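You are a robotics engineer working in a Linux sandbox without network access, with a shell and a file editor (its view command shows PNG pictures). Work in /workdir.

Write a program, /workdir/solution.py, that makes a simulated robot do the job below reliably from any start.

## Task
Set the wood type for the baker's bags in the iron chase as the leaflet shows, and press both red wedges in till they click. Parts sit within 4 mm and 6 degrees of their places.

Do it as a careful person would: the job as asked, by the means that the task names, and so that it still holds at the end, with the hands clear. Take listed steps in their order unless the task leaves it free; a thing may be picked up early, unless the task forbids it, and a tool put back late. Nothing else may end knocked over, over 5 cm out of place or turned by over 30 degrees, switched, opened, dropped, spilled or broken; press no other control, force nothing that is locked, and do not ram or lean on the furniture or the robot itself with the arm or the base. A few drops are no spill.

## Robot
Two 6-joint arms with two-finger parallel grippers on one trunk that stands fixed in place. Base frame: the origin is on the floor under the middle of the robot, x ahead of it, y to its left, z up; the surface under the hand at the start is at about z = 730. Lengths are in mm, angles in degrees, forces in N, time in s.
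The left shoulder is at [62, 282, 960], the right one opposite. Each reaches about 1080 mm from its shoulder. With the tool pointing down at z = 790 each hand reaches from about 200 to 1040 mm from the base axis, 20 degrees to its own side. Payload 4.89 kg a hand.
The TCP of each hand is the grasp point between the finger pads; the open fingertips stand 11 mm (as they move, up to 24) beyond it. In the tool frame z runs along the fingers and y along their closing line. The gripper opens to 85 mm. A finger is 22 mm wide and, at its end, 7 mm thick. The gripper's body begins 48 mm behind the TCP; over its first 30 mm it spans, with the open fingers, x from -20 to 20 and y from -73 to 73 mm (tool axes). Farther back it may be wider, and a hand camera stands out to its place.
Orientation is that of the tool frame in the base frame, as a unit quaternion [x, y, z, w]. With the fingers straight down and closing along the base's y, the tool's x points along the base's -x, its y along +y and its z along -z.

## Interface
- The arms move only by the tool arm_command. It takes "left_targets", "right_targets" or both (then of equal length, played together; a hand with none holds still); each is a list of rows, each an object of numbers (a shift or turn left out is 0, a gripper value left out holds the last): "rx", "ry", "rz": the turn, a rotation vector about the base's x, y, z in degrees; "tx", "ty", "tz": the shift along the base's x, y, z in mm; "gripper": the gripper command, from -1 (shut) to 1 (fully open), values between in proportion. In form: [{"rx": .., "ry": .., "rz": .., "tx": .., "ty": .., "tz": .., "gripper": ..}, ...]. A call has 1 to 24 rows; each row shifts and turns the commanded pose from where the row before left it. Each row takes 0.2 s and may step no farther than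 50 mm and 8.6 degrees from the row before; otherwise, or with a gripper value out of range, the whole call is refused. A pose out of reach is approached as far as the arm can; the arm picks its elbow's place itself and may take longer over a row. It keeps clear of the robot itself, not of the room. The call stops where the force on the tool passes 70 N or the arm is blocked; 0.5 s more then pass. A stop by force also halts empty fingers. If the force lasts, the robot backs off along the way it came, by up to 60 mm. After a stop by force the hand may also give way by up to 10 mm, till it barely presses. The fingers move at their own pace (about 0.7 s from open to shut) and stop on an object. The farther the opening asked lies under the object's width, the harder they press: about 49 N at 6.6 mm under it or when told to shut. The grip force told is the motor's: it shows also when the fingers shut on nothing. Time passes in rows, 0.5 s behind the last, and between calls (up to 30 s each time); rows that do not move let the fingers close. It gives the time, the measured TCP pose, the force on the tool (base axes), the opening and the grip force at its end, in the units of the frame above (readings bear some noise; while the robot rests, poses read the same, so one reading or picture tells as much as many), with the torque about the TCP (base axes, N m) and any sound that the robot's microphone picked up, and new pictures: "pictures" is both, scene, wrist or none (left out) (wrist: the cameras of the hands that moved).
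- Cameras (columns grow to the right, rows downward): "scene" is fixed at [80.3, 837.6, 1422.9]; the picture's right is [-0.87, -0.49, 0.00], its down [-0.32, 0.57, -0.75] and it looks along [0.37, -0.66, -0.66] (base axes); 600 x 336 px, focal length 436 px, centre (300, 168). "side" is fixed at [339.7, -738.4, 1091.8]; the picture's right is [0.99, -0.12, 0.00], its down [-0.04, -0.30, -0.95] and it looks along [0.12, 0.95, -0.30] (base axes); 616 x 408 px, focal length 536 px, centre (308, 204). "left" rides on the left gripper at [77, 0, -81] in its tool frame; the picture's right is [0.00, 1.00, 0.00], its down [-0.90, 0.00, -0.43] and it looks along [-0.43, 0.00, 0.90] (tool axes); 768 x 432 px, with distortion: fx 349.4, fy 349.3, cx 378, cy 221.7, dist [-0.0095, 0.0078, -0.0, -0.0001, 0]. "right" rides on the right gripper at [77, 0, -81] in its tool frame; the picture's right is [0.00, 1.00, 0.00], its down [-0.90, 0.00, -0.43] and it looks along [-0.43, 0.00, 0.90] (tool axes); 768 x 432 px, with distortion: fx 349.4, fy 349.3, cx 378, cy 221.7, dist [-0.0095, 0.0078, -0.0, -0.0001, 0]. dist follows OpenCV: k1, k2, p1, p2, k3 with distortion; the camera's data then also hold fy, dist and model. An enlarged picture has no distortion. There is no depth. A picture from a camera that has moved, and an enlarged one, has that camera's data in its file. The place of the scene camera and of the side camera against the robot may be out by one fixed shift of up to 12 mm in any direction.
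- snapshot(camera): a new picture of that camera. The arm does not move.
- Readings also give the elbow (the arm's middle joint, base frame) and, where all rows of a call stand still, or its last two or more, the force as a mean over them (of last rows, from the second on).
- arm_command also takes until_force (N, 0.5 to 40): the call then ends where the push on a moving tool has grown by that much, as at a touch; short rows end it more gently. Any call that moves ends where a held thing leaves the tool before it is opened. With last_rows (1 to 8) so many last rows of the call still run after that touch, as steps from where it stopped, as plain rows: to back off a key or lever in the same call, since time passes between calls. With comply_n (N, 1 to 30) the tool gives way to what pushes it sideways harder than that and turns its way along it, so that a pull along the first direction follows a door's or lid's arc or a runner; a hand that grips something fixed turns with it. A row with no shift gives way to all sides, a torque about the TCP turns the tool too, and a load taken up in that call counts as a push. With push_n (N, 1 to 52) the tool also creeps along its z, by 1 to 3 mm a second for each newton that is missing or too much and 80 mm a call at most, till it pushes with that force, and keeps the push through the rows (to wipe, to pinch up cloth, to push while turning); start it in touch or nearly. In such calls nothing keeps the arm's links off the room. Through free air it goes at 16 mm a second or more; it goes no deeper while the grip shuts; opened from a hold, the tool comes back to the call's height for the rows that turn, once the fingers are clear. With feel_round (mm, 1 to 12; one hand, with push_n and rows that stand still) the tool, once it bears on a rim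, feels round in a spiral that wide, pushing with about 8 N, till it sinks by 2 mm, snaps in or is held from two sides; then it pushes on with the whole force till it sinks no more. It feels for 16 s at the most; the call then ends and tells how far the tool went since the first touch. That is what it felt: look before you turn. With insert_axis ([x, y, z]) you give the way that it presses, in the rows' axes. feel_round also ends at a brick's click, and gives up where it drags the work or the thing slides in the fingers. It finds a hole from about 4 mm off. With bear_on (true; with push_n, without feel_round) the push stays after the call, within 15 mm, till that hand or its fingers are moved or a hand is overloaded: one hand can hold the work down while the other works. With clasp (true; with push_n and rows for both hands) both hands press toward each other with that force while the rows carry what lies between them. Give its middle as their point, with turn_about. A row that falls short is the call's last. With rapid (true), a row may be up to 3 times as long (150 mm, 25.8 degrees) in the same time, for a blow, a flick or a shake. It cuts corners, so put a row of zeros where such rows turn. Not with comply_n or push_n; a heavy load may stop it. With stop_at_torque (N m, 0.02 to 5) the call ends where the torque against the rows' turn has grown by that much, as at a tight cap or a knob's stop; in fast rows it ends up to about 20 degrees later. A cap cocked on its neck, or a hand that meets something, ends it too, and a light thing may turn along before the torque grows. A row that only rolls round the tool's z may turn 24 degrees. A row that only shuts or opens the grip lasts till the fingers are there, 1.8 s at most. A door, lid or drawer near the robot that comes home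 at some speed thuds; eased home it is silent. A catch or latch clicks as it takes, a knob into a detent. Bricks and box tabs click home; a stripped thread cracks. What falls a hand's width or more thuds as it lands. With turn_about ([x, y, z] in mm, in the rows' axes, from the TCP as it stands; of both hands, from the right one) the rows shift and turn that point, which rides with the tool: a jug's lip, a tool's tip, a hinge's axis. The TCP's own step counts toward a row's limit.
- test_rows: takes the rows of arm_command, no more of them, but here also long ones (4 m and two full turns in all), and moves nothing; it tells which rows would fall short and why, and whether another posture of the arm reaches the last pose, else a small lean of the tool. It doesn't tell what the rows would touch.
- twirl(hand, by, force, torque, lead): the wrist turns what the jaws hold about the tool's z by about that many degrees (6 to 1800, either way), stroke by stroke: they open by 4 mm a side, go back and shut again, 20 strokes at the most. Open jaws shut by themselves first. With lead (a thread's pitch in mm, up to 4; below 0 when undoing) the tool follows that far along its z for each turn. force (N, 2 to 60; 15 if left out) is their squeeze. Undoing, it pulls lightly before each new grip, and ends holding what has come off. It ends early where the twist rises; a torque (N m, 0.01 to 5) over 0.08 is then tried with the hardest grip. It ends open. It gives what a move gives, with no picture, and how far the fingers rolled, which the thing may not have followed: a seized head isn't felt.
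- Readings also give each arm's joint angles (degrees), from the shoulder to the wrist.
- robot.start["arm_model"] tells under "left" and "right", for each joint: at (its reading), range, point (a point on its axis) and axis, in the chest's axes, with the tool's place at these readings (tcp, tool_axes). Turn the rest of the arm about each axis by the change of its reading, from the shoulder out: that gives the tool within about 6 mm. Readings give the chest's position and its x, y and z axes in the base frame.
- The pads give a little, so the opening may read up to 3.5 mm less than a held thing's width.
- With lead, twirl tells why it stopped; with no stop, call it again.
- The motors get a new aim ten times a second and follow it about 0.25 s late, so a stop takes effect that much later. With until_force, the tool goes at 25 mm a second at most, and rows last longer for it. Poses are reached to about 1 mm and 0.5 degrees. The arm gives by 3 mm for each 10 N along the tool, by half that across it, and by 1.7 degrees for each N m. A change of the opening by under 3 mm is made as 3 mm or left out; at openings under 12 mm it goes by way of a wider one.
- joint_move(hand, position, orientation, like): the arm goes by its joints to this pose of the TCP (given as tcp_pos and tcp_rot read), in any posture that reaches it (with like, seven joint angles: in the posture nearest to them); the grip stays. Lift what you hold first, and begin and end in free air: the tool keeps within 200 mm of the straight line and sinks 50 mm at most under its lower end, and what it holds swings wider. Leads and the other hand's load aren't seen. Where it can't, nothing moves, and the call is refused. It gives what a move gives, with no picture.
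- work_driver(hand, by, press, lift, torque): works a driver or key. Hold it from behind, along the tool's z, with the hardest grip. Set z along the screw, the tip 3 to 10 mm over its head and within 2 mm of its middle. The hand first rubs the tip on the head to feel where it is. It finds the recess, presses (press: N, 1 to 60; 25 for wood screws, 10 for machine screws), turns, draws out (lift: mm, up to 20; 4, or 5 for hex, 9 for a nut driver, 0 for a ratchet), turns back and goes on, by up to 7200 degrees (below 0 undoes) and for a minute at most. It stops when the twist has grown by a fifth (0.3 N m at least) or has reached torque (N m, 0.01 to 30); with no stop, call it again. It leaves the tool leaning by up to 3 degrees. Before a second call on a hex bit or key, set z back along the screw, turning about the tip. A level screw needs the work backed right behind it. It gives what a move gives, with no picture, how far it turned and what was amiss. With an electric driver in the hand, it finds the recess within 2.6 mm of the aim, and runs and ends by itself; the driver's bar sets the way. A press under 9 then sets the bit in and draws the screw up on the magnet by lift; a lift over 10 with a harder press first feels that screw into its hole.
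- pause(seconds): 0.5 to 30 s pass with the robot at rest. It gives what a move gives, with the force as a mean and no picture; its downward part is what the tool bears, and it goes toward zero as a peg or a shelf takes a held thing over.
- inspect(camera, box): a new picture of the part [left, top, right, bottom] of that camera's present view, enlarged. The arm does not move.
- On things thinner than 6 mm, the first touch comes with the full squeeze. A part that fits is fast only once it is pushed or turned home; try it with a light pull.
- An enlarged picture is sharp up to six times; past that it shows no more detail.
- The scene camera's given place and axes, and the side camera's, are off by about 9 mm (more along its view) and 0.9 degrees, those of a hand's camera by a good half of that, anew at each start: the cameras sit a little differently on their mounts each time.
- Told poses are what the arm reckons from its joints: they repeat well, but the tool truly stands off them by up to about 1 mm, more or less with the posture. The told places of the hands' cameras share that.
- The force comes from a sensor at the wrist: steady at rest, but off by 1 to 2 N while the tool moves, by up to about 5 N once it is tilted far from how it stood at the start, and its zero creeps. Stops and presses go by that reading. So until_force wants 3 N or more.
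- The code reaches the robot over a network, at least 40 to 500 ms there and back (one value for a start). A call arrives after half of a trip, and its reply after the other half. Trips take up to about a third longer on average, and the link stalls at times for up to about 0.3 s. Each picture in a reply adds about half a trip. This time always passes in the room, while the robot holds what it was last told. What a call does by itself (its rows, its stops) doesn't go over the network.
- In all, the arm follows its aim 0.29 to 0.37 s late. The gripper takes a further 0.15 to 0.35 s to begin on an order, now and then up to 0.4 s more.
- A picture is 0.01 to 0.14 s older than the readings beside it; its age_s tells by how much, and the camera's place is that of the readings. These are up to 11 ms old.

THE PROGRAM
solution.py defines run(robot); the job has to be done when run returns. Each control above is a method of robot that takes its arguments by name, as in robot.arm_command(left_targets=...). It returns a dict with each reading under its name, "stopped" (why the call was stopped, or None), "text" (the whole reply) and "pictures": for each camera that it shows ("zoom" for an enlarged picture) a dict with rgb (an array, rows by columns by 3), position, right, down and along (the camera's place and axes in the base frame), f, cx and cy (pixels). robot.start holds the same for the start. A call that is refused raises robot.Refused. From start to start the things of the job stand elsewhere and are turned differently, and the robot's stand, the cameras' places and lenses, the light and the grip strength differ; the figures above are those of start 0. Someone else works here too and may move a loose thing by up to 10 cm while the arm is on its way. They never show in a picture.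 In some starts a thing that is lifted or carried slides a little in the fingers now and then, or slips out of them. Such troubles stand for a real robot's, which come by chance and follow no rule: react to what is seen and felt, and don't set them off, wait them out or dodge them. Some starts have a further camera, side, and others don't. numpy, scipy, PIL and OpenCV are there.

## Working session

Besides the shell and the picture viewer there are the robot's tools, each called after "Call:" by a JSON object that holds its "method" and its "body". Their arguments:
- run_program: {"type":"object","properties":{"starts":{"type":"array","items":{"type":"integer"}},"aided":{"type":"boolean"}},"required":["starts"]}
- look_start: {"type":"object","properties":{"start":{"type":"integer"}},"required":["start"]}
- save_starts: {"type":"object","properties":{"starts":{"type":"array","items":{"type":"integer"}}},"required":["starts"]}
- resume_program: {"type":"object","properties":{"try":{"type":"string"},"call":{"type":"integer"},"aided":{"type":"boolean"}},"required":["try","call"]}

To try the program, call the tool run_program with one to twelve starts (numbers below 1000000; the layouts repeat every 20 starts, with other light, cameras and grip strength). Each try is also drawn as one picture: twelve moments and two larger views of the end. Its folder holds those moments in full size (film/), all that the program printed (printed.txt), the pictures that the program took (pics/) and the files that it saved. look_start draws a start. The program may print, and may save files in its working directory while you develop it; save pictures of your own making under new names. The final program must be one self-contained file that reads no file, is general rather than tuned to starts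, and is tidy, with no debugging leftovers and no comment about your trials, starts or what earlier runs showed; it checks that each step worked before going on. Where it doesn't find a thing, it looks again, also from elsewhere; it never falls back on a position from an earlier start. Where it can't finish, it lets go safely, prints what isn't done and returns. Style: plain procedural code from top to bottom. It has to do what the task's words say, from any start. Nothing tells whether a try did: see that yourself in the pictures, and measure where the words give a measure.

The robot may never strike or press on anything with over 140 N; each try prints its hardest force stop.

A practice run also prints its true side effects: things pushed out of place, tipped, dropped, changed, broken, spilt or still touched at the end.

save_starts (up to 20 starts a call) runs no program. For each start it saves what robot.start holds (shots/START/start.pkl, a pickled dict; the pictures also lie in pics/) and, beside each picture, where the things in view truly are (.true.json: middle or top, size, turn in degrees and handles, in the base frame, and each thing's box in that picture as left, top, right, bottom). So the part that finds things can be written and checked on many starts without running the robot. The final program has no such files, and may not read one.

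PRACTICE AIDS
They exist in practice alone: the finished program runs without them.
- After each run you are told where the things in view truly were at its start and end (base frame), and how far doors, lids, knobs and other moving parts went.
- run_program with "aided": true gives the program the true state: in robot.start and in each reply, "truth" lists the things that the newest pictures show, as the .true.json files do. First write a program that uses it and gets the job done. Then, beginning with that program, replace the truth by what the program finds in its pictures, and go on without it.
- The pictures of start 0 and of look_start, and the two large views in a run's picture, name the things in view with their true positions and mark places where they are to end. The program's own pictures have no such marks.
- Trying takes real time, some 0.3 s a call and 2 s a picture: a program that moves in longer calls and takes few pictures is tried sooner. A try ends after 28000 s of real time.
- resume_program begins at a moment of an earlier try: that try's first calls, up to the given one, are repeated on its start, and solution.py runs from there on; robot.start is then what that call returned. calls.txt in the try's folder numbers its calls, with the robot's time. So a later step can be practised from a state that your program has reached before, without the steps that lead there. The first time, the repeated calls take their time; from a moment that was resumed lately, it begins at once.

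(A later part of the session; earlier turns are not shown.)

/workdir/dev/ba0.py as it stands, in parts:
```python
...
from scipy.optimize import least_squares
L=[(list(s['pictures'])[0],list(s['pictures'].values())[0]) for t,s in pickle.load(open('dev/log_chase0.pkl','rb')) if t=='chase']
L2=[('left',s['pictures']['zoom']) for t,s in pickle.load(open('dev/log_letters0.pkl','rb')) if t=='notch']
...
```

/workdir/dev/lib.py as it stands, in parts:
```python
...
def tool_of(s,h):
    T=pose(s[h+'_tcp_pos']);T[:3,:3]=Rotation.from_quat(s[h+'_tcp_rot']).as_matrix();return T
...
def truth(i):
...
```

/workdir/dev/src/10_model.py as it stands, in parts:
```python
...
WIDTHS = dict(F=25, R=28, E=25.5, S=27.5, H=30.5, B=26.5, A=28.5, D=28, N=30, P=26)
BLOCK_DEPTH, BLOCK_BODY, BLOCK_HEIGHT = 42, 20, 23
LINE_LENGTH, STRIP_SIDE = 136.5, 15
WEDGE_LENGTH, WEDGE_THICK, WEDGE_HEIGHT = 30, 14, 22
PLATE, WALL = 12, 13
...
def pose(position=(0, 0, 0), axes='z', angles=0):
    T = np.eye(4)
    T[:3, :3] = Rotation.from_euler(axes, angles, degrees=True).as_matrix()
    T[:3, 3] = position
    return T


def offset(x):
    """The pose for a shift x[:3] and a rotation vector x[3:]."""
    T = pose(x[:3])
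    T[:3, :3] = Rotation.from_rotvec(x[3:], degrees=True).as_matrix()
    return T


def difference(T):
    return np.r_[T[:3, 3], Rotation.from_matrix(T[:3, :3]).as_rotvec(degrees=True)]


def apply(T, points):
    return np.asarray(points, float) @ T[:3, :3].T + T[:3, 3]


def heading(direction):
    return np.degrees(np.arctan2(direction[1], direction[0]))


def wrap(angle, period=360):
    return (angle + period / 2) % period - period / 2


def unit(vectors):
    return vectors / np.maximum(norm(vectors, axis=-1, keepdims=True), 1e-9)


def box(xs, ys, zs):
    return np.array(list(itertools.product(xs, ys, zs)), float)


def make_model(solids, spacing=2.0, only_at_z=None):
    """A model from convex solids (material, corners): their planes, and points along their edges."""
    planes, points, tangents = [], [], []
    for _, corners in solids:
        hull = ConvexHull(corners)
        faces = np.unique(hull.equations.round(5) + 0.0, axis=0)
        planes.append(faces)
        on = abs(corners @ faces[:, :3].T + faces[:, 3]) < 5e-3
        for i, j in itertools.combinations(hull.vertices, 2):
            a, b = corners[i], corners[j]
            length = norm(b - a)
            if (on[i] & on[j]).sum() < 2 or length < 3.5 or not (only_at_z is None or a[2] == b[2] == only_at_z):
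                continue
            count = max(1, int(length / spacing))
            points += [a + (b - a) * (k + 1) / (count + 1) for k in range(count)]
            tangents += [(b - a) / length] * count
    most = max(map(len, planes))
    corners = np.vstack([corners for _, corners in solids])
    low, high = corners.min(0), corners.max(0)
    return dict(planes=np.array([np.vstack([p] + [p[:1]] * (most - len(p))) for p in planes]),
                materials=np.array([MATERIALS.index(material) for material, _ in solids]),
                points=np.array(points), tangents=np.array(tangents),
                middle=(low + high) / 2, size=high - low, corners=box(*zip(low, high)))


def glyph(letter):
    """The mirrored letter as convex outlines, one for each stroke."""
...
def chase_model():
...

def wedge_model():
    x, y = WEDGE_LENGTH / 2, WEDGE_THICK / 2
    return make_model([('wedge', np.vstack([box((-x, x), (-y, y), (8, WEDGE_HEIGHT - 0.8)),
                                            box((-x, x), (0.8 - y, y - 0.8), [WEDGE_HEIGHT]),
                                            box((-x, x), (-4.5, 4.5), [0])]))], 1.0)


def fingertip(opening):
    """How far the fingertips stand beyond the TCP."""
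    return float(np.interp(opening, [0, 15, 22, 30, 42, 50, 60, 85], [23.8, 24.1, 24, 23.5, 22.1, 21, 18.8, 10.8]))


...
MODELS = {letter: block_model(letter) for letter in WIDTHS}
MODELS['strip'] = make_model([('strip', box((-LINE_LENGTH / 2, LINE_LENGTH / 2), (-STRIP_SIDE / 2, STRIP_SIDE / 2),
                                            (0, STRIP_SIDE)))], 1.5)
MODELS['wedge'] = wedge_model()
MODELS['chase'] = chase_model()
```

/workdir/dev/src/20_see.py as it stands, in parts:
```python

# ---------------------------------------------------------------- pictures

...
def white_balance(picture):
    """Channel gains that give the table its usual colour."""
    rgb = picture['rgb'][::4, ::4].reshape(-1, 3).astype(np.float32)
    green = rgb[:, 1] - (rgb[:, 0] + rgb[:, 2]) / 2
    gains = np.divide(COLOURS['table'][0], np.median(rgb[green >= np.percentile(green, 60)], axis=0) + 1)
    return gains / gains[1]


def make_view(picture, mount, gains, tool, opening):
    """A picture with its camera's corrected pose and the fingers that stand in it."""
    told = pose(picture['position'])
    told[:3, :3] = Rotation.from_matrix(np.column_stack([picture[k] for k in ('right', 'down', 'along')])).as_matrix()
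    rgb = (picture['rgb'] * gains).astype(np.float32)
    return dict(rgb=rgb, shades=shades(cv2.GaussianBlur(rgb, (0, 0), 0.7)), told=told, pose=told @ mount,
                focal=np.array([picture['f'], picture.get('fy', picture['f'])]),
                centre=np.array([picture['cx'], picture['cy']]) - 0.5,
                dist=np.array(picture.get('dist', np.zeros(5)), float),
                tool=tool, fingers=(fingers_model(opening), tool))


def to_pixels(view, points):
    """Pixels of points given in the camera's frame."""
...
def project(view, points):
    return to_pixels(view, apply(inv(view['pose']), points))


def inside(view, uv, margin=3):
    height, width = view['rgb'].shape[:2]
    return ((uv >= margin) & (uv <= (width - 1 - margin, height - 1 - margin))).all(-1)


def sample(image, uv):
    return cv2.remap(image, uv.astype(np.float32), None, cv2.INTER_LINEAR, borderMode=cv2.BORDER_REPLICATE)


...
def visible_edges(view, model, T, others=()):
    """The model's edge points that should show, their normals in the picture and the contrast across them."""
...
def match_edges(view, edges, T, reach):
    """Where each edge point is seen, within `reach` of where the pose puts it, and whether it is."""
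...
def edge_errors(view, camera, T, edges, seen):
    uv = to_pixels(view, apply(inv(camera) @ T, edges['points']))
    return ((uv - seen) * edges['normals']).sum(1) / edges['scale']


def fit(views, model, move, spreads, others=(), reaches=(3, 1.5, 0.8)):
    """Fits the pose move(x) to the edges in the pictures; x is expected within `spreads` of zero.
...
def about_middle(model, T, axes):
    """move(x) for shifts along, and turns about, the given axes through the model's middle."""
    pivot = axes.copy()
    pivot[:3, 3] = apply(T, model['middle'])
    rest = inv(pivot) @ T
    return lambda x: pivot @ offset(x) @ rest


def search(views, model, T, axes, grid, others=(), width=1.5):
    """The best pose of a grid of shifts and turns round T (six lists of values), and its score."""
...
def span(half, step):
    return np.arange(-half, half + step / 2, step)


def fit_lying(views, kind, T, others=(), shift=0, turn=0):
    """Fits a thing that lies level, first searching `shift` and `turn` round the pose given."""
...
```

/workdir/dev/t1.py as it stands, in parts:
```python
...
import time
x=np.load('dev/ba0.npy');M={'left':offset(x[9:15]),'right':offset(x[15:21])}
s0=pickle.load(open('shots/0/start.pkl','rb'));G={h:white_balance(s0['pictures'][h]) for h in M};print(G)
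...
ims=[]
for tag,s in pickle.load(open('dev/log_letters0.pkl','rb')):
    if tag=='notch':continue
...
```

View /workdir/out/a.png

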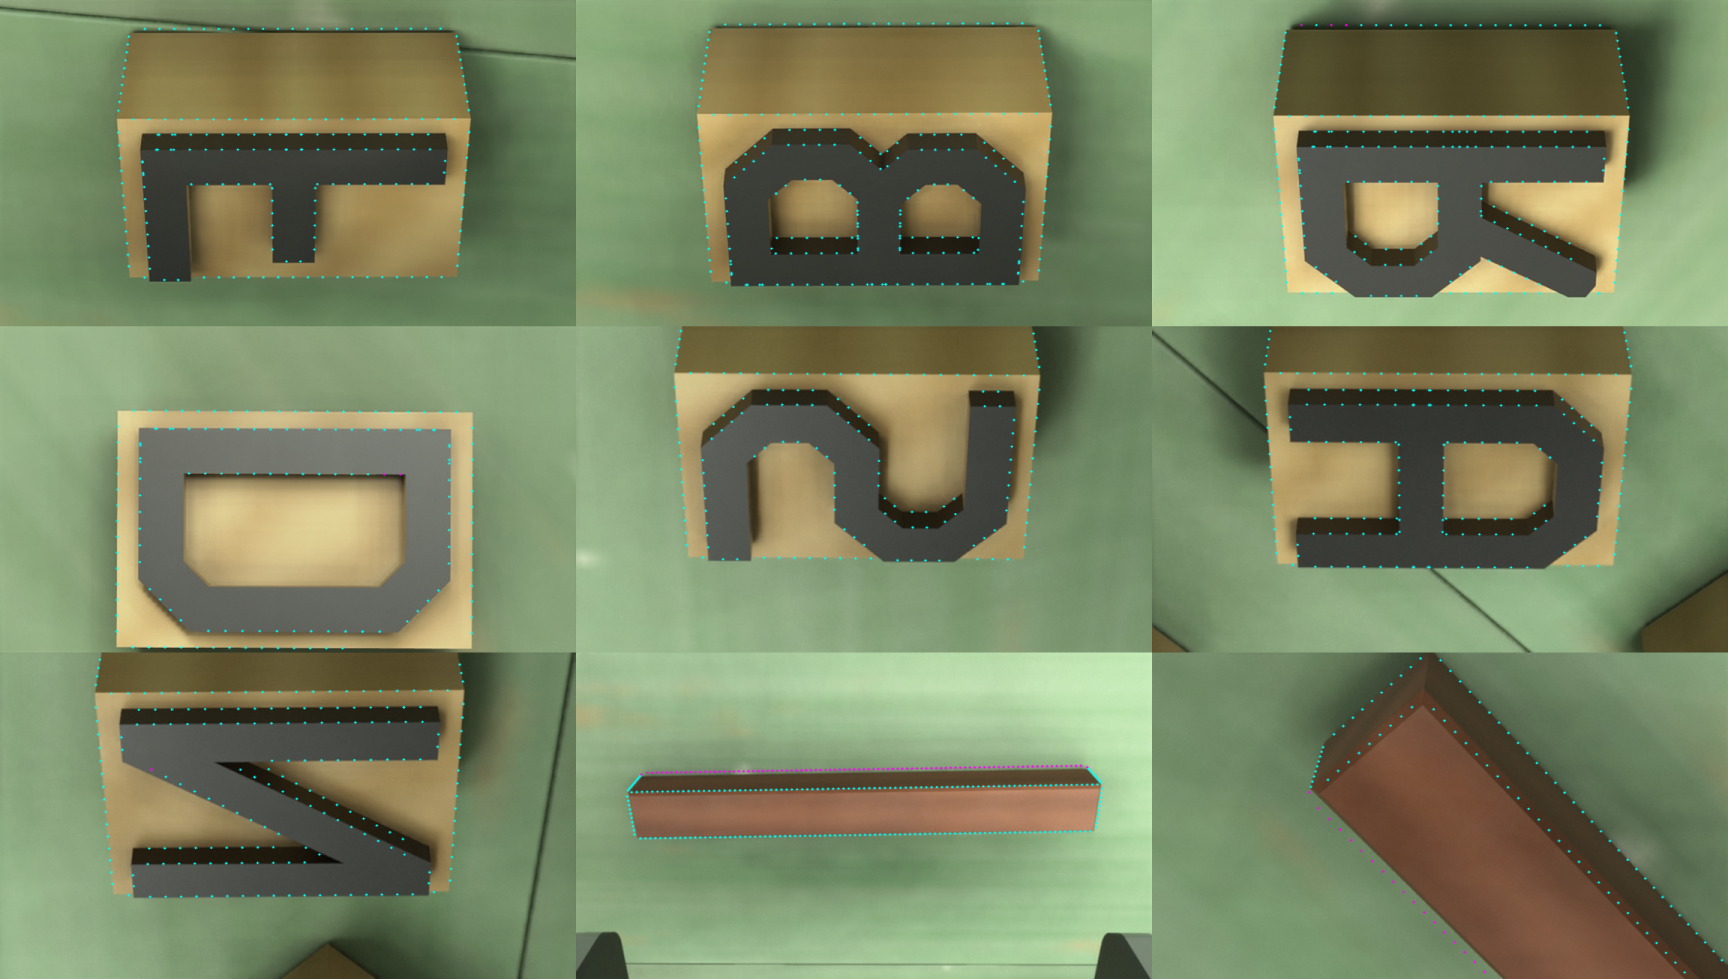

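```bash
cd /workdir; cat > dev/t2.py <<'E'
import sys; sys.path.insert(0,'dev')
from lib import *
for t,s in pickle.load(open('dev/log_chase0.pkl','rb'))[8:]:
    h=list(s['pictures'])[0]
    print(h,difference(inv(tool_of(s,h))@make_view(s['pictures'][h],np.eye(4),1,np.eye(4),85)['told']))
x=np.load('dev/ba0.npy');M={'left':offset(x[9:15]),'right':offset(x[15:21])}
def load(f):
    p=json.load(open(f+'.json'));p['rgb']=cv2.imread(f+'.png')[...,::-1].copy();return p
far=pose((0,0,5000))
def measure(views,make,g0,T):
    g=np.array(g0,float);Ts=[T]*len(views)
    for reach in (3,1.5,1,.8,.6):
        m=make(g);ms=[]
        for v,T in zip(views,Ts):
            e=visible_edges(v,m,T);seen,f=match_edges(v,e,T,reach)
            idx=[np.flatnonzero((abs(m['points']-p)<1e-9).all(1))[0] for p in e['points']]
            ms.append((v,dict(e,normals=e['normals'][f]),np.array(idx)[f],seen[f]))
        dP=[(make(g+1e-4*k)['points']-m['points'])/1e-4 for k in np.eye(len(g))]
        def res(y):
            P=m['points']+np.tensordot(y[:len(g)],dP,1)
            return np.concatenate([edge_errors(v,v['pose'],T@offset(y[len(g)+6*i:][:6]),dict(e,points=P[idx]),seen) for i,((v,e,idx,seen),T) in enumerate(zip(ms,Ts))]+[y[:len(g)]*.1,(y[len(g):].reshape(-1,6)*[.01,.01,3,3,3,.01]).ravel()])
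        y=least_squares(res,np.zeros(len(g)+6*len(views)),loss='soft_l1',f_scale=.2).x
        g=g+y[:len(g)];Ts=[T@offset(y[len(g)+6*i:][:6]) for i,T in enumerate(Ts)]
    print(g,np.median(abs(res(y))),[difference(T)[:3] for T in Ts]);return g,Ts
def wm(g):
    x,y,H,t,n,c=g
    return make_model([('wedge', np.vstack([box((-x, x), (-y, y), (t, H - c)),box((-x, x), (c - y, y - c), [H]),box((-x, x), (-n, n), [0])]))], 1.0)
V=[make_view(load(f'runs/004_start0/pics/{n}_zoom'),M['left'],np.array([.96,1,.96]),far,85) for n in('014','018','020')]
for a in(33,213):
  for s in (90,):
    T=pose((595,455,736.3),'z',a)@pose(axes='x',angles=s)@pose((0,0,-11))
    print([round(fit_lying([v],'wedge',T,shift=4,turn=6)[1],2) for v in V])
    g,Ts=measure(V,wm,[15.01,7.01,22.01,8.01,4.51,.81],T)
def sm(g):
    x,y,H,c=g
    return make_model([('strip',np.vstack([box((-x,x),(-y,y),(c,H-c)),box((-x,x),(c-y,y-c),(0,H))]))],1.5)
L=[s for t,s in pickle.load(open('dev/log_letters0.pkl','rb')) if t=='strip']
V=[make_view(s['pictures']['zoom'],M['right'],np.array([.91,1,1.01]),far,85) for s in L]
measure(V,sm,[68.2,7.5,15,.8],pose((322.5,-141.8,729.2),'z',90.9))
E
python3 dev/t2.py
```

```text
left [ 76.89   0.71 -81.06 -20.05 -19.94  88.37]
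left [ 77.53   0.85 -81.09 -20.11 -20.    88.33]
left [ 76.08   0.35 -81.23 -20.07 -19.99  88.36]
left [ 76.19  -0.64 -81.19 -19.98 -20.03  88.31]
left [ 76.32   0.38 -80.82 -19.99 -20.12  88.26]
left [ 77.51   0.69 -81.18 -20.07 -19.96  88.36]
left [ 77.33  -0.56 -81.01 -20.05 -19.93  88.4 ]
left [ 77.03  -0.47 -80.46 -19.98 -19.92  88.33]
left [ 77.27   0.92 -81.11 -20.06 -19.97  88.33]
right [ 76.68   0.12 -81.34 -20.05 -20.15  88.4 ]
right [ 76.34  -0.26 -81.26 -19.94 -20.01  88.34]
right [ 76.48   0.36 -81.41 -19.96 -19.89  88.32]
right [ 76.89   0.51 -81.11 -20.05 -19.99  88.28]
right [ 76.24   0.02 -81.48 -20.   -19.94  88.43]
right [ 76.88  -0.55 -81.12 -20.17 -20.    88.3 ]
right [ 77.31  -0.36 -81.2  -20.   -20.03  88.36]
right [ 77.33  -0.27 -81.02 -20.   -20.1   88.33]
right [ 76.6   -0.38 -81.11 -20.09 -20.    88.45]
[np.float64(0.95), np.float64(0.76), np.float64(0.98)]
[14.93  6.69 21.62  7.92  4.17 -0.26] 0.05621172760078492 [array([588.86, 464.29, 735.37]), array([588.79, 464.16, 736.39]), array([587.07, 463.23, 736.82])]
[np.float64(0.66), np.float64(0.74), np.float64(0.72)]
[15.32  6.27 21.2   5.15  6.75 -0.06] 0.052086768454943935 [array([601.57, 446.04, 734.43]), array([599.62, 447.34, 731.92]), array([598.52, 444.88, 736.98])]
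[68.22  7.6  14.07  0.49] 0.038357129058303775 [array([ 322.86, -141.7 ,  729.3 ]), array([ 322.84, -141.78,  729.08])]
```

```bash
cd /workdir; python3 - <<'E'
import re
f='dev/src/10_model.py';s=open(f).read()
s=s.replace("points=np.array(points), tangents=np.array(tangents),\n","solids=[corners for _, corners in solids], points=np.array(points), tangents=np.array(tangents),\n")
s=s.replace("""MODELS['strip'] = make_model([('strip', box((-LINE_LENGTH / 2, LINE_LENGTH / 2), (-STRIP_SIDE / 2, STRIP_SIDE / 2),
                                            (0, STRIP_SIDE)))], 1.5)
MODELS['wedge'] = wedge_model()
MODELS['chase'] = chase_model()
""","""MODELS.update(strip=strip_model(), wedge=wedge_model(), chase=chase_model())
""")
s=s.replace("def wedge_model():","""def strip_model():
    x, y = LINE_LENGTH / 2, STRIP_SIDE / 2 - 0.2
    return make_model([('strip', box((-x, x), (-y, y), (0.4, STRIP_SIDE - 0.6)))], 1.5)


def wedge_model():""")
s=s.replace("""    x, y = WEDGE_LENGTH / 2, WEDGE_THICK / 2
    return make_model([('wedge', np.vstack([box((-x, x), (-y, y), (8, WEDGE_HEIGHT - 0.8)),
                                            box((-x, x), (0.8 - y, y - 0.8), [WEDGE_HEIGHT]),
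                                            box((-x, x), (-4.5, 4.5), [0])]))], 1.0)""","""    x, y = WEDGE_LENGTH / 2, WEDGE_THICK / 2 - 0.2
    body, nose = box((-x, x), (-y, y), (8, WEDGE_HEIGHT - 0.3)), box((-x, x), (-4.3, 4.3), [0])
    return make_model([('wedge', np.vstack([body, nose]))], 1.0)""")
open(f,'w').write(s)
f='dev/src/20_see.py';s=open(f).read()
s=s.replace('''    """A picture with its camera's corrected pose and the fingers that stand in it."""
    told = pose(picture['position'])''','''    """A picture with its camera's pose (`mount` leads from the TCP, in the camera's told axes, to the lens)."""
    told = tool.copy()''')
open(f,'w').write(s)
E
cat > dev/src/30_find.py <<'E'

# ---------------------------------------------------------------- finding things

def letter_template(letter):
    """The block's face at one pixel a millimetre, rows along its y: wood is 1 and ink 0."""
    width, fine = int(WIDTHS[letter]), 8
    face = np.ones((BLOCK_DEPTH * fine, width * fine), np.float32)
    for stroke in glyph(letter):
        cv2.fillConvexPoly(face, np.int32((stroke + (width / 2, BLOCK_DEPTH / 2)) * fine), 0)
    return cv2.GaussianBlur(cv2.resize(face, (width, BLOCK_DEPTH), interpolation=cv2.INTER_AREA), (0, 0), 0.7)


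TEMPLATES = {letter: letter_template(letter) for letter in WIDTHS}


def plan(view, T, xs, ys):
    """The shades on the xy plane of a frame (rows along y), and where the picture shows that plane."""
    x, y = np.meshgrid(xs, ys)
    points = apply(inv(view['pose']) @ T, np.stack([x, y, 0 * x], -1))
    uv = to_pixels(view, points)
    open_to_view = np.ones(view['rgb'].shape[:2], np.uint8)
    model, tool = view['fingers']
    for corners in model['solids']:
        cv2.fillConvexPoly(open_to_view, cv2.convexHull(np.int32(project(view, apply(tool, corners)))), 0)
    return sample(view['shades'], uv), inside(view, uv) & (points[..., 2] > 30) & (sample(open_to_view, uv) > 0)


def is_table(shade):
    return (shade[..., 1] < -0.06) & (shade[..., 2] - shade[..., 1] > 0.2)


def disc(radius):
    return cv2.getStructuringElement(cv2.MORPH_ELLIPSE, (2 * radius + 1, 2 * radius + 1))


def read_letter(view, xy, floor, reach=14):
    """Readings (likeness, letter, pose) of a block that lies face up near xy, the likeliest first."""
    best = {}
    for yaw in range(0, 360, 9):
        T = pose((*xy, floor + BLOCK_HEIGHT - 1), 'z', yaw)
        xs, ys = span(reach + 15, 1), span(reach + 21, 1)
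        shade, _ = plan(view, T, xs, ys)
        warmth = np.ascontiguousarray(shade.sum(-1))
        for letter, template in TEMPLATES.items():
            _, likeness, _, (i, j) = cv2.minMaxLoc(cv2.matchTemplate(warmth, template, cv2.TM_CCOEFF_NORMED))
            if likeness > best.get(letter, [0])[0]:
                middle = (xs[i] + (template.shape[1] - 1) / 2, ys[j] + (BLOCK_DEPTH - 1) / 2, 1 - BLOCK_HEIGHT)
                best[letter] = (likeness, letter, T @ pose(middle))
    return sorted(best.values(), key=lambda reading: -reading[0])


def letter_likeness(view, letter, T):
    """How well the picture agrees with that letter's face at that pose, from -1 to 1."""
    template = TEMPLATES[letter]
    xs, ys = (span((n - 1) / 2, 1) for n in template.shape[::-1])
    shade, shown = plan(view, T @ pose((0, 0, BLOCK_HEIGHT - 1)), xs, ys)
    if shown.mean() < 0.7:
        return 0.0
    return float(np.nan_to_num(np.corrcoef(shade.sum(-1)[shown], template[shown])[0, 1]))


def blobs(view, table, reach=650):
    """Patches in the parts' colours that have table round them: (family, middle, yaw, whole)."""
    eye, level = view['pose'][:3, 3], table + 12
    half = min(reach, round(2 * (eye[2] - level)))
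    xs = span(half, 1)
    shade, shown = plan(view, pose((*eye[:2], level)), xs, xs)
    red, yellow = shade[..., 1], shade[..., 2]
    warm = np.uint8(shown & (red > 0.07) & (red + yellow > 0.3))
    warm = cv2.morphologyEx(cv2.morphologyEx(warm, cv2.MORPH_CLOSE, disc(4)), cv2.MORPH_OPEN, disc(2))
    green = shown & is_table(shade)
    count, labels, stats, _ = cv2.connectedComponentsWithStats(warm)
    found = []
    for label in range(1, count):
        left, top, width, height, area = stats[label]
        if not 250 < area < 7000:
            continue
        window = np.s_[max(top - 16, 0):top + height + 16, max(left - 16, 0):left + width + 16]
        patch = np.uint8(labels[window] == label)
        ring = (cv2.dilate(patch, disc(15)) > cv2.dilate(patch, disc(5))) & shown[window]
        rows, columns = np.nonzero(patch)
        middle, sides, angle = cv2.minAreaRect(np.column_stack([columns, rows]).astype(np.float32))
        r, y = (np.median(channel[window][patch > 0]) for channel in (red, yellow))
        family = 'strip' if max(sides) > 70 and r > y else 'wedge' if r - y > 0.35 else 'block' if y > r else None
        if family:
            found.append(dict(family=family, xy=eye[:2] + xs[0] + middle + (window[1].start, window[0].start),
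                              yaw=angle + 90 * (sides[1] > sides[0]), length=max(sides),
                              whole=shown[window][cv2.dilate(patch, disc(3)) > 0].all(),
                              on_table=ring.any() and green[window][ring].mean() > 0.45))
    return found


def chase_guesses(view, table):
    """Middles and yaws of the patches that may be the chase: pale, of its size, and framed in dark."""
    eye, level = view['pose'][:3, 3], table + PLATE + WALL
    xs = span(min(700, round(2 * (eye[2] - level))), 2)
    shade, shown = plan(view, pose((*eye[:2], level)), xs, xs)
    green = shown & is_table(shade)
    if not green.any():
        return []
    nearby = [cv2.blur(np.float32(image), (151, 151)) for image in (shade[..., 0] * green, green)]
    pale = np.uint8(shown & ~green & (shade[..., 0] > nearby[0] / (nearby[1] + 1e-3) - 0.07))
    count, labels, stats, _ = cv2.connectedComponentsWithStats(cv2.morphologyEx(pale, cv2.MORPH_OPEN, disc(4)))
    guesses = []
    for label in range(1, count):
        points = np.argwhere(labels == label)[:, ::-1].astype(np.float32) if 2000 < stats[label, 4] < 5500 else None
        if points is not None:
            middle, sides, angle = cv2.minAreaRect(points)
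            if 50 < min(sides) and max(sides) < 82:
                guesses.append((eye[:2] + xs[0] + 2 * np.array(middle), angle))
    return guesses


def find_chase(views, table):
    """The chase's pose in the picture that shows it best, or None."""
    best, best_quality = None, 0.55
    for view in views:
        for xy, angle in chase_guesses(view, table):
            for quarter in range(4):
                start = pose((*xy, table + PLATE), 'z', angle + 90 * quarter) @ pose((0, 3, 0))
                start, _ = search([view], MODELS['chase'], start, np.eye(4),
                                  [span(15, 3), span(15, 3), [0], [0], [0], span(4, 2)], width=2.5)
                T, quality = fit([view], MODELS['chase'], about_middle(MODELS['chase'], start, np.eye(4)),
                                 [10, 10, 5, 0.3, 0.3, 5])
                quality *= min(1, len(visible_edges(view, MODELS['chase'], T)['points']) / 250)
                if quality > best_quality:
                    best, best_quality = pose((*T[:2, 3], table + PLATE), 'z', heading(T[:, 0])), quality
    return best

E
cat > dev/t3.py <<'E'
import sys; sys.path.insert(0,'dev')
from lib import *
import time
MOUNT=None
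for i in range(20):
    s=pickle.load(open(f'shots/{i}/start.pkl','rb'));tr=truth(i);V=[];t=time.time();log=[];ok=0
    for h in('left','right'):
        p=s['pictures'][h];v=make_view(p,np.eye(4),white_balance(p),tool_of(s,h),85)
        v['pose']=v['told']@pose(apply(inv(v['told']),p['position']));V.append(v)
        for b in blobs(v,730):
            if not(b['whole'] and b['on_table']):continue
            k,c,a=min(tr,key=lambda t:norm(t[1][:2]-b['xy']));d=norm(c[:2]-b['xy'])
            if b['family']=='block':
                r=read_letter(v,b['xy'],730)
                if d>25 and r[0][1] in 'NP':continue
                if d>25 or r[0][1]!=k or abs(wrap(heading(r[0][2][:,0])-a,180 if k in'SHN' else 360))>12: log.append(f"{k}@{d:.0f}->{r[0][1]}{r[0][0]:.2f},{r[1][1]}{r[1][0]:.2f} r{norm(b['xy']-v['pose'][:2,3]):.0f}")
                else: ok+=1
            elif d>25 or k!=b['family']: log.append(f"{k}@{d:.0f}->{b['family']}{b['xy']}")
            else: ok+=1
    C=find_chase(V,730);k,c,a=tr[0]
    print(i,ok,log,None if C is None else (C[:2,3]-c[:2],round(wrap(heading(C[:,0])-a))),round(time.time()-t,1))
E
python3 dev/t3.py
```

```text
0 12 [] (array([5.94, 1.71]), 0) 3.9
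1 13 [] (array([5.65, 5.94]), 0) 4.4
2 18 [] (array([-2.96, -1.66]), 1) 5.8
3 14 [] (array([-4.94, -3.21]), 0) 4.7
4 17 ['strip@6->F0.54,P0.50 r511'] (array([-5.02,  0.54]), 0) 10.9
5 18 [] (array([-2.24, -1.44]), 0) 9.4
6 19 [] (array([4.31, 0.13]), 1) 9.6
7 16 [] (array([ 5.18, -1.9 ]), 0) 7.1
8 15 ['F@10->F0.55,P0.53 r313', 'R@10->P0.78,R0.77 r518'] (array([ 7.31, -7.41]), -1) 7.6
9 15 [] (array([ 4.26, -3.45]), 0) 6.0
10 17 [] (array([ 0.96, -1.08]), 0) 5.9
11 15 [] (array([-3.49,  5.4 ]), 0) 7.3
12 11 [] (array([-1.42,  2.23]), -1) 5.8
13 10 [] (array([ 3.95, -0.46]), 0) 4.8
14 11 [] None 4.5
15 8 [] (array([-12.27,   3.82]), 0) 4.0
16 15 [] (array([-5.37,  3.11]), 0) 5.2
17 11 [] (array([-7.89,  2.13]), 1) 4.6
18 10 [] (array([ 8.33, -2.69]), -1) 3.6
19 15 [] (array([1.67, 2.46]), 0) 5.2
```

```bash
cd /workdir; cat > dev/t4.py <<'E'
import sys; sys.path.insert(0,'dev')
from lib import *
B={'l':np.array([60,420]),'r':np.array([60,-420])}
pl={}
for word,y in(('FRESH',41),('BREAD',-16)):
    x=68.25
    for l in word: pl.setdefault(l,[]).append((x-WIDTHS[l]/2,y));x-=WIDTHS[l]
pl['strip']=[(0,13),(0,-45)];pl['wedge']=[(35,-59),(-35,-59)]
for i in range(20):
    tr=truth(i);_,c,a=tr[0];C=pose(c,'z',a);out=[]
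    for k,p,y in tr[1:]:
        if k not in pl:continue
        for q in pl[k]:
            q=apply(C,(*q,0))[:2]
            best=min(max(norm(p[:2]-b),norm(q-b)) for b in B.values())
            if best>860: out.append(f"{k}:{best:.0f}")
    print(i,[int(norm(c[:2]-b)) for b in B.values()],'far part',int(max(min(norm(p[:2]-b) for b in B.values()) for k,p,y in tr[1:] if k in pl)),'near',int(min(min(norm(p[:2]-b) for b in B.values()) for k,p,y in tr[1:] if k in pl)),' '.join(out))
E
python3 dev/t4.py
```

```text
0 [578, 730] far part 710 near 382 
1 [722, 778] far part 842 near 430 
2 [741, 843] far part 873 near 458 H:864 E:874 E:874 strip:872
3 [807, 847] far part 762 near 445 E:863 strip:891 wedge:874 wedge:874
4 [829, 756] far part 889 near 498 S:889 strip:866
5 [663, 697] far part 776 near 404 
6 [833, 719] far part 702 near 418 
7 [661, 687] far part 853 near 475 
8 [717, 771] far part 848 near 489 
9 [743, 684] far part 786 near 366 
10 [838, 688] far part 722 near 336 
11 [886, 844] far part 840 near 529 F:884 S:864 H:892 strip:896 R:900 A:873 D:911 wedge:867 wedge:890
12 [807, 773] far part 834 near 393 
13 [656, 682] far part 887 near 482 F:862 H:888
14 [584, 584] far part 750 near 344 
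15 [751, 739] far part 709 near 355 
16 [702, 663] far part 833 near 452 
17 [768, 692] far part 720 near 269 
18 [640, 652] far part 780 near 353 
19 [801, 653] far part 713 near 321 wedge:867
```

```bash
cd /workdir; cat > dev/src/40_move.py <<'E'

# ---------------------------------------------------------------- the arms

HANDS = ('left', 'right')
SIDE = dict(left=1, right=-1)
DOWN = pose(axes='y', angles=180)
TRAVEL = 96  # height of the TCP over the table between places
HAND_OUTLINE = np.vstack([box((-20, 20), (-65, 65), (-48, -78)), box((70, 100), (-22, 22), (-72, -100)),
                          box((-42, 42), (-42, 42), (-115, -170))])


class GiveUp(Exception):
    """The job can't be finished."""


def tool_pose(job, hand):
    T = pose(job['reading'][hand + '_tcp_pos'])
    T[:3, :3] = Rotation.from_quat(job['reading'][hand + '_tcp_rot']).as_matrix()
    return T


def opening(job, hand):
    return job['reading'][hand + '_opening']


def pointing(position, yaw, pitch=0):
    """The tool's pose; a positive pitch raises the camera's side."""
    return pose(position, 'ZY', (yaw, pitch)) @ DOWN


def raised(T, height):
    return pose((0, 0, height)) @ T


def at_height(T, z):
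    return raised(T, z - T[2, 3])


def shoulder(job, hand):
    return np.add(job['reading']['chest position'], job['robot'].start['arm_model'][hand]['point'][0])


def arm_heading(job, hand, T):
    """The heading of the arm's plane when the tool is at T."""
    out = (apply(T, (0, 0, -242)) - shoulder(job, hand))[:2]
    return heading(out) + SIDE[hand] * np.degrees(np.arcsin(133 / max(norm(out), 134)))


def tool_angles(job, hand, T):
    """Yaw, pitch and roll of the tool, the yaw as the wrist gets there without passing its stop."""
    yaw, pitch, roll = Rotation.from_matrix((T @ DOWN)[:3, :3]).as_euler('ZYX', degrees=True)
    middle = arm_heading(job, hand, T)
    return np.array([middle + wrap(yaw - middle), pitch, roll])


def wrist_joints(job, hand, T):
    """The middles of the two wrist joints behind the tool."""
    plane = pose(axes='z', angles=arm_heading(job, hand, T))
    second = apply(T, (0, 0, -242))
    return second - 100 * unit(np.cross(T[:3, 2], plane[:3, 1])) - 133 * -SIDE[hand] * plane[:3, 1], second


def reaches(job, hand, T):
    first, second = wrist_joints(job, hand, T)
    return (280 < norm(first - shoulder(job, hand)) < 803 and norm((second - shoulder(job, hand))[:2]) > 220
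            and abs(tool_angles(job, hand, T)[0] - arm_heading(job, hand, T)) < 166)


def command(job, hand, rows, **options):
    """Plays rows and tells whether all of them ran."""
    rows = [{key: float(value) for key, value in row.items()} for row in rows]
    job['reading'] = job['robot'].arm_command(**{hand + '_targets': rows}, **options)
    return not job['reading']['stopped']


def move(job, hand, target, step=45, grip=None, rest=0, picture=False, force=None):
    """Moves the tool in a straight line; tells whether it arrived without a stop.

    `grip` is an opening in mm, `rest` a number of still rows at the end, `force` ends the move at a touch.
    """
    start = job['aim'][hand]
    ends = np.array([np.r_[T[:3, 3], tool_angles(job, hand, T)] for T in (start, target)])
    change = ends[1] - ends[0]
    count = int(max(1, np.ceil(norm(change[:3]) / step), np.ceil(abs(change[3:]).sum() / min(8.3, step))))
    path = [pose(p[:3], 'ZYX', p[3:]) @ DOWN for p in np.linspace(ends[0], ends[1], count + 1)]
    rows = [dict(zip(('tx', 'ty', 'tz', 'rx', 'ry', 'rz'), np.r_[b[:3, 3] - a[:3, 3], difference(b @ inv(a))[3:]]))
            for a, b in zip(path, path[1:])] + [dict(tx=0)] * rest
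    if grip is not None:
        rows[0]['gripper'] = min(grip / 42.5 - 1, 1)
    for first in range(0, len(rows), 24):
        options = dict(until_force=force) if force else {}
        if picture and first + 24 >= len(rows):
            options['pictures'] = 'wrist'
        if not command(job, hand, rows[first:first + 24], **options):
            job['aim'][hand] = tool_pose(job, hand)
            return False
    lag = difference(inv(target) @ tool_pose(job, hand))
    near = norm(lag[:3]) < 3 and norm(lag[3:]) < 2.5
    job['aim'][hand] = target @ offset(lag * (0.25 if near else 1))
    return near


def shift(job, hand, by, **options):
    return move(job, hand, pose(by) @ job['aim'][hand], **options)


def feel(job, hand, by, force=4, step=1.0):
    """Moves slowly until the tool touches something; tells whether it did."""
    return not shift(job, hand, by, step=step, force=force)


def set_opening(job, hand, width):
    command(job, hand, [dict(gripper=min(width / 42.5 - 1, 1))])


def rise(job, hand, height=TRAVEL, **options):
    if job['aim'][hand][2, 3] < job['table'] + height - 3:
        return move(job, hand, at_height(job['aim'][hand], job['table'] + height), step=22, **options)
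    return True


def park(job, hand):
    target = pointing(shoulder(job, hand) + (330, 50 * SIDE[hand], 0), 0)
    target[2, 3] = job['table'] + 260
    if norm(job['aim'][hand][:3, 3] - target[:3, 3]) > 10:
        rise(job, hand, 150)
        move(job, hand, target)


def travel(job, hand, target, **options):
    """Clears the other hand away, lifts this one over the things and takes it to the target."""
    park(job, HANDS[hand == 'left'])
    return rise(job, hand) and move(job, hand, target, **options)


def last_view(job, hand):
    """The hand camera's picture of the last move, or a new one."""
    if hand not in (job['reading'].get('pictures') or {}):
        command(job, hand, [dict(tx=0)] * 2, pictures='wrist')
    picture = job['reading']['pictures'][hand]
    return make_view(picture, job['mount'][hand], job['gains'][hand], tool_pose(job, hand), opening(job, hand))


def look_from(job, hand, target, **options):
    travel(job, hand, target, rest=2, picture=True, **options)
    return last_view(job, hand)


def viewpoint(job, hand, point, yaw, distance, pitches=(10, 0, 22, -12)):
    """A pose within reach from which the camera sees the point, as near the middle of its picture as can be."""
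    home = unit((shoulder(job, hand) - point) * (1, 1, 0))
    for retreat, pitch in itertools.product(range(0, 200, 20), pitches):
        T = pointing((0, 0, 0), yaw, pitch)
        T[:3, 3] = point + home * retreat - apply(T, np.array([77, 0, -81]) + distance * np.array([-0.43, 0, 0.9]))
        if reaches(job, hand, T):
            return T
    return None

E
cat > dev/src/50_survey.py <<'E'

# ---------------------------------------------------------------- knowing the table

MAP_CELL = 4
MAP_X, MAP_Y = np.arange(100, 1300, MAP_CELL), np.arange(-950, 950, MAP_CELL)


def begin(robot):
    job = dict(robot=robot, reading=robot.start, table=730.0, aim={}, mount={}, gains={}, level={},
               chase=None, things=[], set=[])
    for hand in HANDS:
        picture = robot.start['pictures'][hand]
        job['aim'][hand] = tool_pose(job, hand)
        job['gains'][hand] = white_balance(picture)
        lever = picture['position'] - job['aim'][hand][:3, 3]
        job['mount'][hand] = pose([lever @ picture[axis] for axis in ('right', 'down', 'along')])
    return job


def overview(job, variant=0):
    """Pictures of the whole table from high up; each variant takes them from other places."""
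    views = []
    dx, dy, yaw = ((0, 0, 0), (-40, -110, -20), (40, 110, 20))[variant % 3]
    for hand in HANDS:
        rise(job, hand, 200)
    for hand in HANDS:
        for x, pitch in ((460, 18), (680, 8)):
            target = pointing((x + dx, (290 + dy) * SIDE[hand], job['table'] + 330), yaw * SIDE[hand], pitch)
            move(job, hand, target, grip=85, rest=2, picture=True)
            views.append(dict(last_view(job, hand), hand=hand))
        park(job, hand)
    return views


def solve_mount(job, hand, sightings, level_spread):
    """The camera's mount and the chase's pose that agree with all sightings, and the mean misfit."""
    def unpack(x):
        return job['mount'][hand] @ offset(x[:6]), pose(x[6:9]) @ job['chase'] @ pose(axes='z', angles=x[9])

    def errors(x):
        mount, chase = unpack(x)
        return [edge_errors(view, view['told'] @ mount, chase, *rest) for view, *rest in sightings]

    spreads = np.array([20, 20, 20, 2, 2, 2, 50, 50, level_spread, 20])
    x = np.zeros(10)
    for loss in ('linear', 'cauchy'):
        x = least_squares(lambda y: np.concatenate(errors(y) + [y / spreads]), x, loss=loss, f_scale=0.5).x
    return *unpack(x), max(np.median(abs(left)) for left in errors(x))


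def sight_chase(view, near):
    """The chase's edge points as a picture from a camera not yet measured shows them, or None."""
    model = MODELS['chase']
    start, _ = search([view], model, near, np.eye(4), [span(21, 3), span(21, 3), [0], [0], [0], span(4, 2)], width=2.5)
    T, quality = fit([view], model, about_middle(model, start, np.eye(4)), [10, 10, 10, 1.5, 1.5, 5], (), (5, 3, 1.5, 1))
    edges = visible_edges(view, model, T)
    if quality < 0.5 or len(edges['points']) < 100:
        return None
    seen, found = match_edges(view, edges, T, 0.8)
    return view, dict(edges, points=edges['points'][found], normals=edges['normals'][found]), seen[found]


def measure_camera(job, hand):
    """Measures how the camera sits on the hand, by views of the chase from all round and a touch on its floor."""
    sightings, middle = [], job['chase'][:3, 3]
    ahead = arm_heading(job, hand, pointing(middle, 0))
    for turn, distance in ((-150, 205), (-75, 240), (150, 205), (75, 190), (0, 200)):
        target = viewpoint(job, hand, middle, ahead + turn, distance)
        if target is not None:
            sightings.append(sight_chase(look_from(job, hand, target, grip=85), job['chase']))
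    sightings = [sighting for sighting in sightings if sighting]
    if len(sightings) < 4:
        return False
    mount, chase, misfit = solve_mount(job, hand, sightings, 10)
    if misfit > 0.6:
        return False
    home = unit((shoulder(job, hand) - middle) * (1, 1, 0))
    over = pointing(chase[:3, 3] + 25 * home + (0, 0, fingertip(0) + 9), ahead)
    if not (travel(job, hand, at_height(over, job['table'] + TRAVEL), grip=0)
            and move(job, hand, over, step=5, force=6) and feel(job, hand, (0, 0, -18))):
        return False
    job['mount'][hand] = mount
    job['chase'] = at_height(chase, tool_pose(job, hand)[2, 3] - fingertip(0))
    job['mount'][hand], job['chase'], misfit = solve_mount(job, hand, sightings, 0.005)
    job['table'] = job['level'][hand] = job['chase'][2, 3] - PLATE
    rise(job, hand)
    trace('camera', hand, difference(job['mount'][hand]), 'chase', difference(job['chase']), 'free z', chase[2, 3], 'misfit', misfit, len(sightings))
    return True


def in_chase(job, xy, margin=0):
    return (abs(apply(inv(job['chase']), (*xy, job['table']))[:2]) < np.add((OUTER_X, OUTER_Y), margin)).all()


def note_things(job, view):
    """Brings the list of loose things up to date with a picture."""
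    eye = view['pose'][:3, 3]
    found = [blob for blob in blobs(view, job['table']) if blob['on_table'] and not in_chase(job, blob['xy'], 8)]
    for thing in list(job['things']):
        shade, shown = plan(view, pose((*thing['xy'], job['table'] + 12)), span(8, 2), span(8, 2))
        if shown.all() and is_table(shade).mean() > 0.9:
            forget(job, thing['xy'], 1)
    for blob in found:
        blob['range'] = norm(np.r_[blob['xy'], job['table']] - eye) + norm(blob['xy'] - eye[:2]) + 900 * ~blob['whole']
        if any(thing['family'] == blob['family'] and thing['range'] < blob['range'] + 60
               and norm(thing['xy'] - blob['xy']) < (15 if blob['whole'] else 70) for thing in job['things']):
            continue
        if blob['family'] == 'block':
            readings = read_letter(view, blob['xy'], job['table'])
            blob['readings'] = {letter: (likeness - readings[0][0], likeness, T) for likeness, letter, T in readings}
        job['things'] = [thing for thing in job['things'] if thing['family'] != blob['family']
                         or norm(thing['xy'] - blob['xy']) > (22 if thing['whole'] else 70)] + [blob]


def forget(job, xy, radius=25):
    job['things'] = [thing for thing in job['things'] if norm(thing['xy'] - xy[:2]) > radius]


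def chart_table(job, views):
    """Lists the loose things, and maps where the table is bare and what stands at its back."""
    job['things'], green = [], np.zeros((len(MAP_Y), len(MAP_X)), np.uint8)
    for view in views:
        view['pose'] = view['told'] @ job['mount'][view['hand']]
        note_things(job, view)
        shade, shown = plan(view, pose((0, 0, job['table'])), MAP_X, MAP_Y)
        green |= shown & is_table(shade) & (shade[..., 2] > 0.1)
    green = cv2.morphologyEx(green, cv2.MORPH_OPEN, disc(1))
    cv2.fillConvexPoly(green, map_cells(apply(job['chase'], box((-95, 95), (-90, 90), [0]))[[0, 1, 3, 2]]), 1)
    job['top'] = cv2.morphologyEx(green, cv2.MORPH_CLOSE, disc(10))
    tall = np.uint8((job['top'] == 0) & (MAP_X > job['chase'][0, 3]))
    job['tall'] = np.clip(1.9 * MAP_CELL * cv2.distanceTransform(tall, cv2.DIST_L2, 3), 70 * tall, 290)


def map_cells(points):
    cells = np.int32(np.round((np.asarray(points)[..., :2] - (MAP_X[0], MAP_Y[0])) / MAP_CELL))
    return np.clip(cells, 0, (len(MAP_X) - 1, len(MAP_Y) - 1)).astype(np.int32)


def heights(job):
    """A map of how high things stand over the table."""
    low = np.zeros_like(job['tall'])
    for thing in job['things']:
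        if thing['family'] == 'strip':
            ends = map_cells(apply(pose((*thing['xy'], 0), 'z', thing['yaw']), [(-62, 0, 0), (62, 0, 0)]))
            cv2.line(low, *map(tuple, ends), STRIP_SIDE, 6)
        else:
            cv2.circle(low, tuple(map_cells(thing['xy'])), 7, 28, -1)
    outline = map_cells(apply(job['chase'], box((-92, 92), (-86, 86), [0]))[[0, 1, 3, 2]])
    return np.maximum(cv2.fillConvexPoly(low, outline, PLATE + BLOCK_HEIGHT), job['tall'])


def headroom(job, hand, T, height_map):
    """The least height of the hand and wrist, fingers aside, over what stands under them."""
    shell = 60 * unit(box((-1, 0, 1), (-1, 0, 1), (-1, 0)))
    first, second = wrist_joints(job, hand, T)
    points = np.vstack([apply(T, HAND_OUTLINE), first + shell, (first + second) / 2 + shell, second + shell])
    cells = map_cells(points)
    return (points[:, 2] - job['table'] - height_map[cells[:, 1], cells[:, 0]]).min()

E
cat > dev/rec.py <<'E'
import pickle,time
class Rec:
    """records replies (without pixels) for offline replay"""
    def __init__(s,robot):
        s.robot=robot;s.start=robot.start;s.Refused=robot.Refused;s.log=[('start',{},s.strip(robot.start))]
    def strip(s,r):
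        r=dict(r)
        if r.get('pictures'): r['pictures']={k:{a:b for a,b in p.items() if a!='rgb'} for k,p in r['pictures'].items()}
        return r
    def __getattr__(s,name):
        f=getattr(s.robot,name)
        def call(**kw):
            r=f(**kw);s.log.append((name,kw,s.strip(r)));return r
        return call
    def save(s): pickle.dump(s.log,open('rec.pkl','wb'))
E
cat > dev/src/05_dev.py <<'E'
def trace(*a):
    import numpy as _n
    with _n.printoptions(precision=2,suppress=True,linewidth=250):
        s=' '.join(('%.2f'%x if isinstance(x,(float,_n.floating)) else str(x)) for x in a)
    r=globals().get('REC')
    if r is not None:
        s='[%d] '%(len(r.log)-1)+s
        r.lines.append(s)
    else: print(s)
E
cat > dev/runner.py <<'E'
import sys,traceback,time
sys.path.insert(0,'/workdir/dev')
import lib
from rec import Rec
def go(robot,f):
    r=Rec(robot);r.lines=[];lib.REC=r;t=time.time()
    try: f(r)
    except Exception:
        e=traceback.format_exc();r.lines.append(e);print(e[-600:])
    finally:
        r.lines.append('real %.0f cpu %.0f'%(time.time()-t,time.process_time()))
        r.save();open('trace.txt','w').write('\n'.join(r.lines)+'\n')
E
cat > solution.py <<'E'
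import sys; sys.path.insert(0,'/workdir/dev')
from runner import go
from lib import *
def main(robot):
    job=begin(robot)
    views=overview(job)
    job['chase']=find_chase(views,job['table'])
    trace('chase',difference(job['chase']))
    for h in HANDS: trace(h,measure_camera(job,h))
    chart_table(job,views)
    for t in job['things']:
        trace(t['family'],t['xy'],t['whole'],[(k,round(v[1],2)) for k,v in list(t.get('readings',{}).items())[:2]])
    hm=heights(job)
    cv2.imwrite('map.png',np.uint8(np.dstack([np.clip(hm*3,0,255),job['top']*100,np.clip(hm,0,255)])))
def run(robot): go(robot,main)
E
```

```text
(no output)
```

Call:
{"method": "run_program", "body": {"starts": [0,11]}}

```text
start 0: the program ran to its end; ended at 82 s after 27 calls; force stops 0; side effects: none; picture: runs/008_start0/film.png
truly, at the start (base frame, mm): iron chase middle [554.0, 118.0, 742.0], turned -80.0 degrees; letter f block middle [616.0, 384.0, 742.0], turned -174.0 degrees; letter r block middle [710.0, 300.0, 742.0], turned -124.0 degrees; letter e block middle [439.0, -213.0, 742.0], turned -74.0 degrees; letter s block middle [663.0, -121.0, 742.0], turned -90.0 degrees; letter h block middle [610.0, -263.0, 742.0], turned 135.0 degrees; spacer strip middle [504.0, 312.0, 737.0], turned 150.0 degrees; letter b block middle [671.0, 525.0, 742.0], turned 8.0 degrees; letter r block middle [461.0, 415.0, 742.0], turned 122.0 degrees; letter e block middle [698.0, 144.0, 742.0], turned -174.0 degrees; letter a block middle [582.0, -120.0, 742.0], turned 48.0 degrees; letter d block middle [550.0, 597.0, 742.0], turned -127.0 degrees; spacer strip middle [323.0, -142.0, 737.0], turned 91.0 degrees; locking wedge middle [595.0, 455.0, 737.0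], turned 33.0 degrees; locking wedge middle [687.0, 86.0, 737.0], turned 140.0 degrees; letter n block middle [568.0, -55.0, 742.0], turned -88.0 degrees
truly, at the end (base frame, mm): iron chase middle [554.0, 118.0, 742.0], turned -80.0 degrees; letter f block middle [616.0, 384.0, 742.0], turned -174.0 degrees; letter r block middle [710.0, 300.0, 742.0], turned -124.0 degrees; letter e block middle [439.0, -213.0, 742.0], turned -74.0 degrees; letter s block middle [663.0, -121.0, 742.0], turned -90.0 degrees; letter h block middle [610.0, -263.0, 742.0], turned 135.0 degrees; spacer strip middle [504.0, 312.0, 737.0], turned 150.0 degrees; letter b block middle [671.0, 525.0, 742.0], turned 8.0 degrees; letter r block middle [461.0, 415.0, 742.0], turned 122.0 degrees; letter e block middle [698.0, 144.0, 742.0], turned -174.0 degrees; letter a block middle [582.0, -120.0, 742.0], turned 48.0 degrees; letter d block middle [550.0, 597.0, 742.0], turned -127.0 degrees; spacer strip middle [323.0, -142.0, 737.0], turned 91.0 degrees; locking wedge middle [595.0, 455.0, 737.0], turned 33.0 degrees; locking wedge middle [687.0, 86.0, 737.0], turned 140.0 degrees; letter n block middle [568.0, -55.0, 742.0], turned -88.0 degrees

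start 11: the program ran to its end; ended at 99 s after 29 calls; force stops 0; side effects: none; picture: runs/008_start11/film.png
truly, at the start (base frame, mm): iron chase middle [816.0, -43.0, 742.0], turned -162.0 degrees; letter f block middle [668.0, 363.0, 742.0], turned -7.0 degrees; letter r block middle [588.0, 214.0, 742.0], turned -2.0 degrees; letter e block middle [541.0, -14.0, 742.0], turned 19.0 degrees; letter s block middle [880.0, -235.0, 742.0], turned 122.0 degrees; letter h block middle [664.0, -153.0, 742.0], turned 92.0 degrees; spacer strip middle [851.0, 294.0, 737.0], turned 171.0 degrees; letter b block middle [586.0, 356.0, 742.0], turned -144.0 degrees; letter r block middle [799.0, 166.0, 742.0], turned 130.0 degrees; letter e block middle [613.0, -77.0, 742.0], turned -11.0 degrees; letter a block middle [642.0, -304.0, 742.0], turned -83.0 degrees; letter d block middle [763.0, 234.0, 742.0], turned -153.0 degrees; spacer strip middle [617.0, -359.0, 737.0], turned -178.0 degrees; locking wedge middle [638.0, 138.0, 737.0], turned 148.0 degrees; locking wedge middle [637.0, -480.0, 737.0], turned 7.0 degrees; letter n block middle [718.0, -205.0, 742.0], turned -88.0 degrees
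truly, at the end (base frame, mm): iron chase middle [816.0, -43.0, 742.0], turned -162.0 degrees; letter f block middle [668.0, 363.0, 742.0], turned -7.0 degrees; letter r block middle [588.0, 214.0, 742.0], turned -2.0 degrees; letter e block middle [541.0, -14.0, 742.0], turned 19.0 degrees; letter s block middle [880.0, -235.0, 742.0], turned 122.0 degrees; letter h block middle [664.0, -153.0, 742.0], turned 92.0 degrees; spacer strip middle [851.0, 294.0, 737.0], turned 171.0 degrees; letter b block middle [586.0, 356.0, 742.0], turned -144.0 degrees; letter r block middle [799.0, 166.0, 742.0], turned 130.0 degrees; letter e block middle [613.0, -77.0, 742.0], turned -11.0 degrees; letter a block middle [642.0, -304.0, 742.0], turned -83.0 degrees; letter d block middle [763.0, 234.0, 742.0], turned -153.0 degrees; spacer strip middle [617.0, -359.0, 737.0], turned -178.0 degrees; locking wedge middle [638.0, 138.0, 737.0], turned 148.0 degrees; locking wedge middle [637.0, -480.0, 737.0], turned 7.0 degrees; letter n block middle [718.0, -205.0, 742.0], turned -88.0 degrees
```

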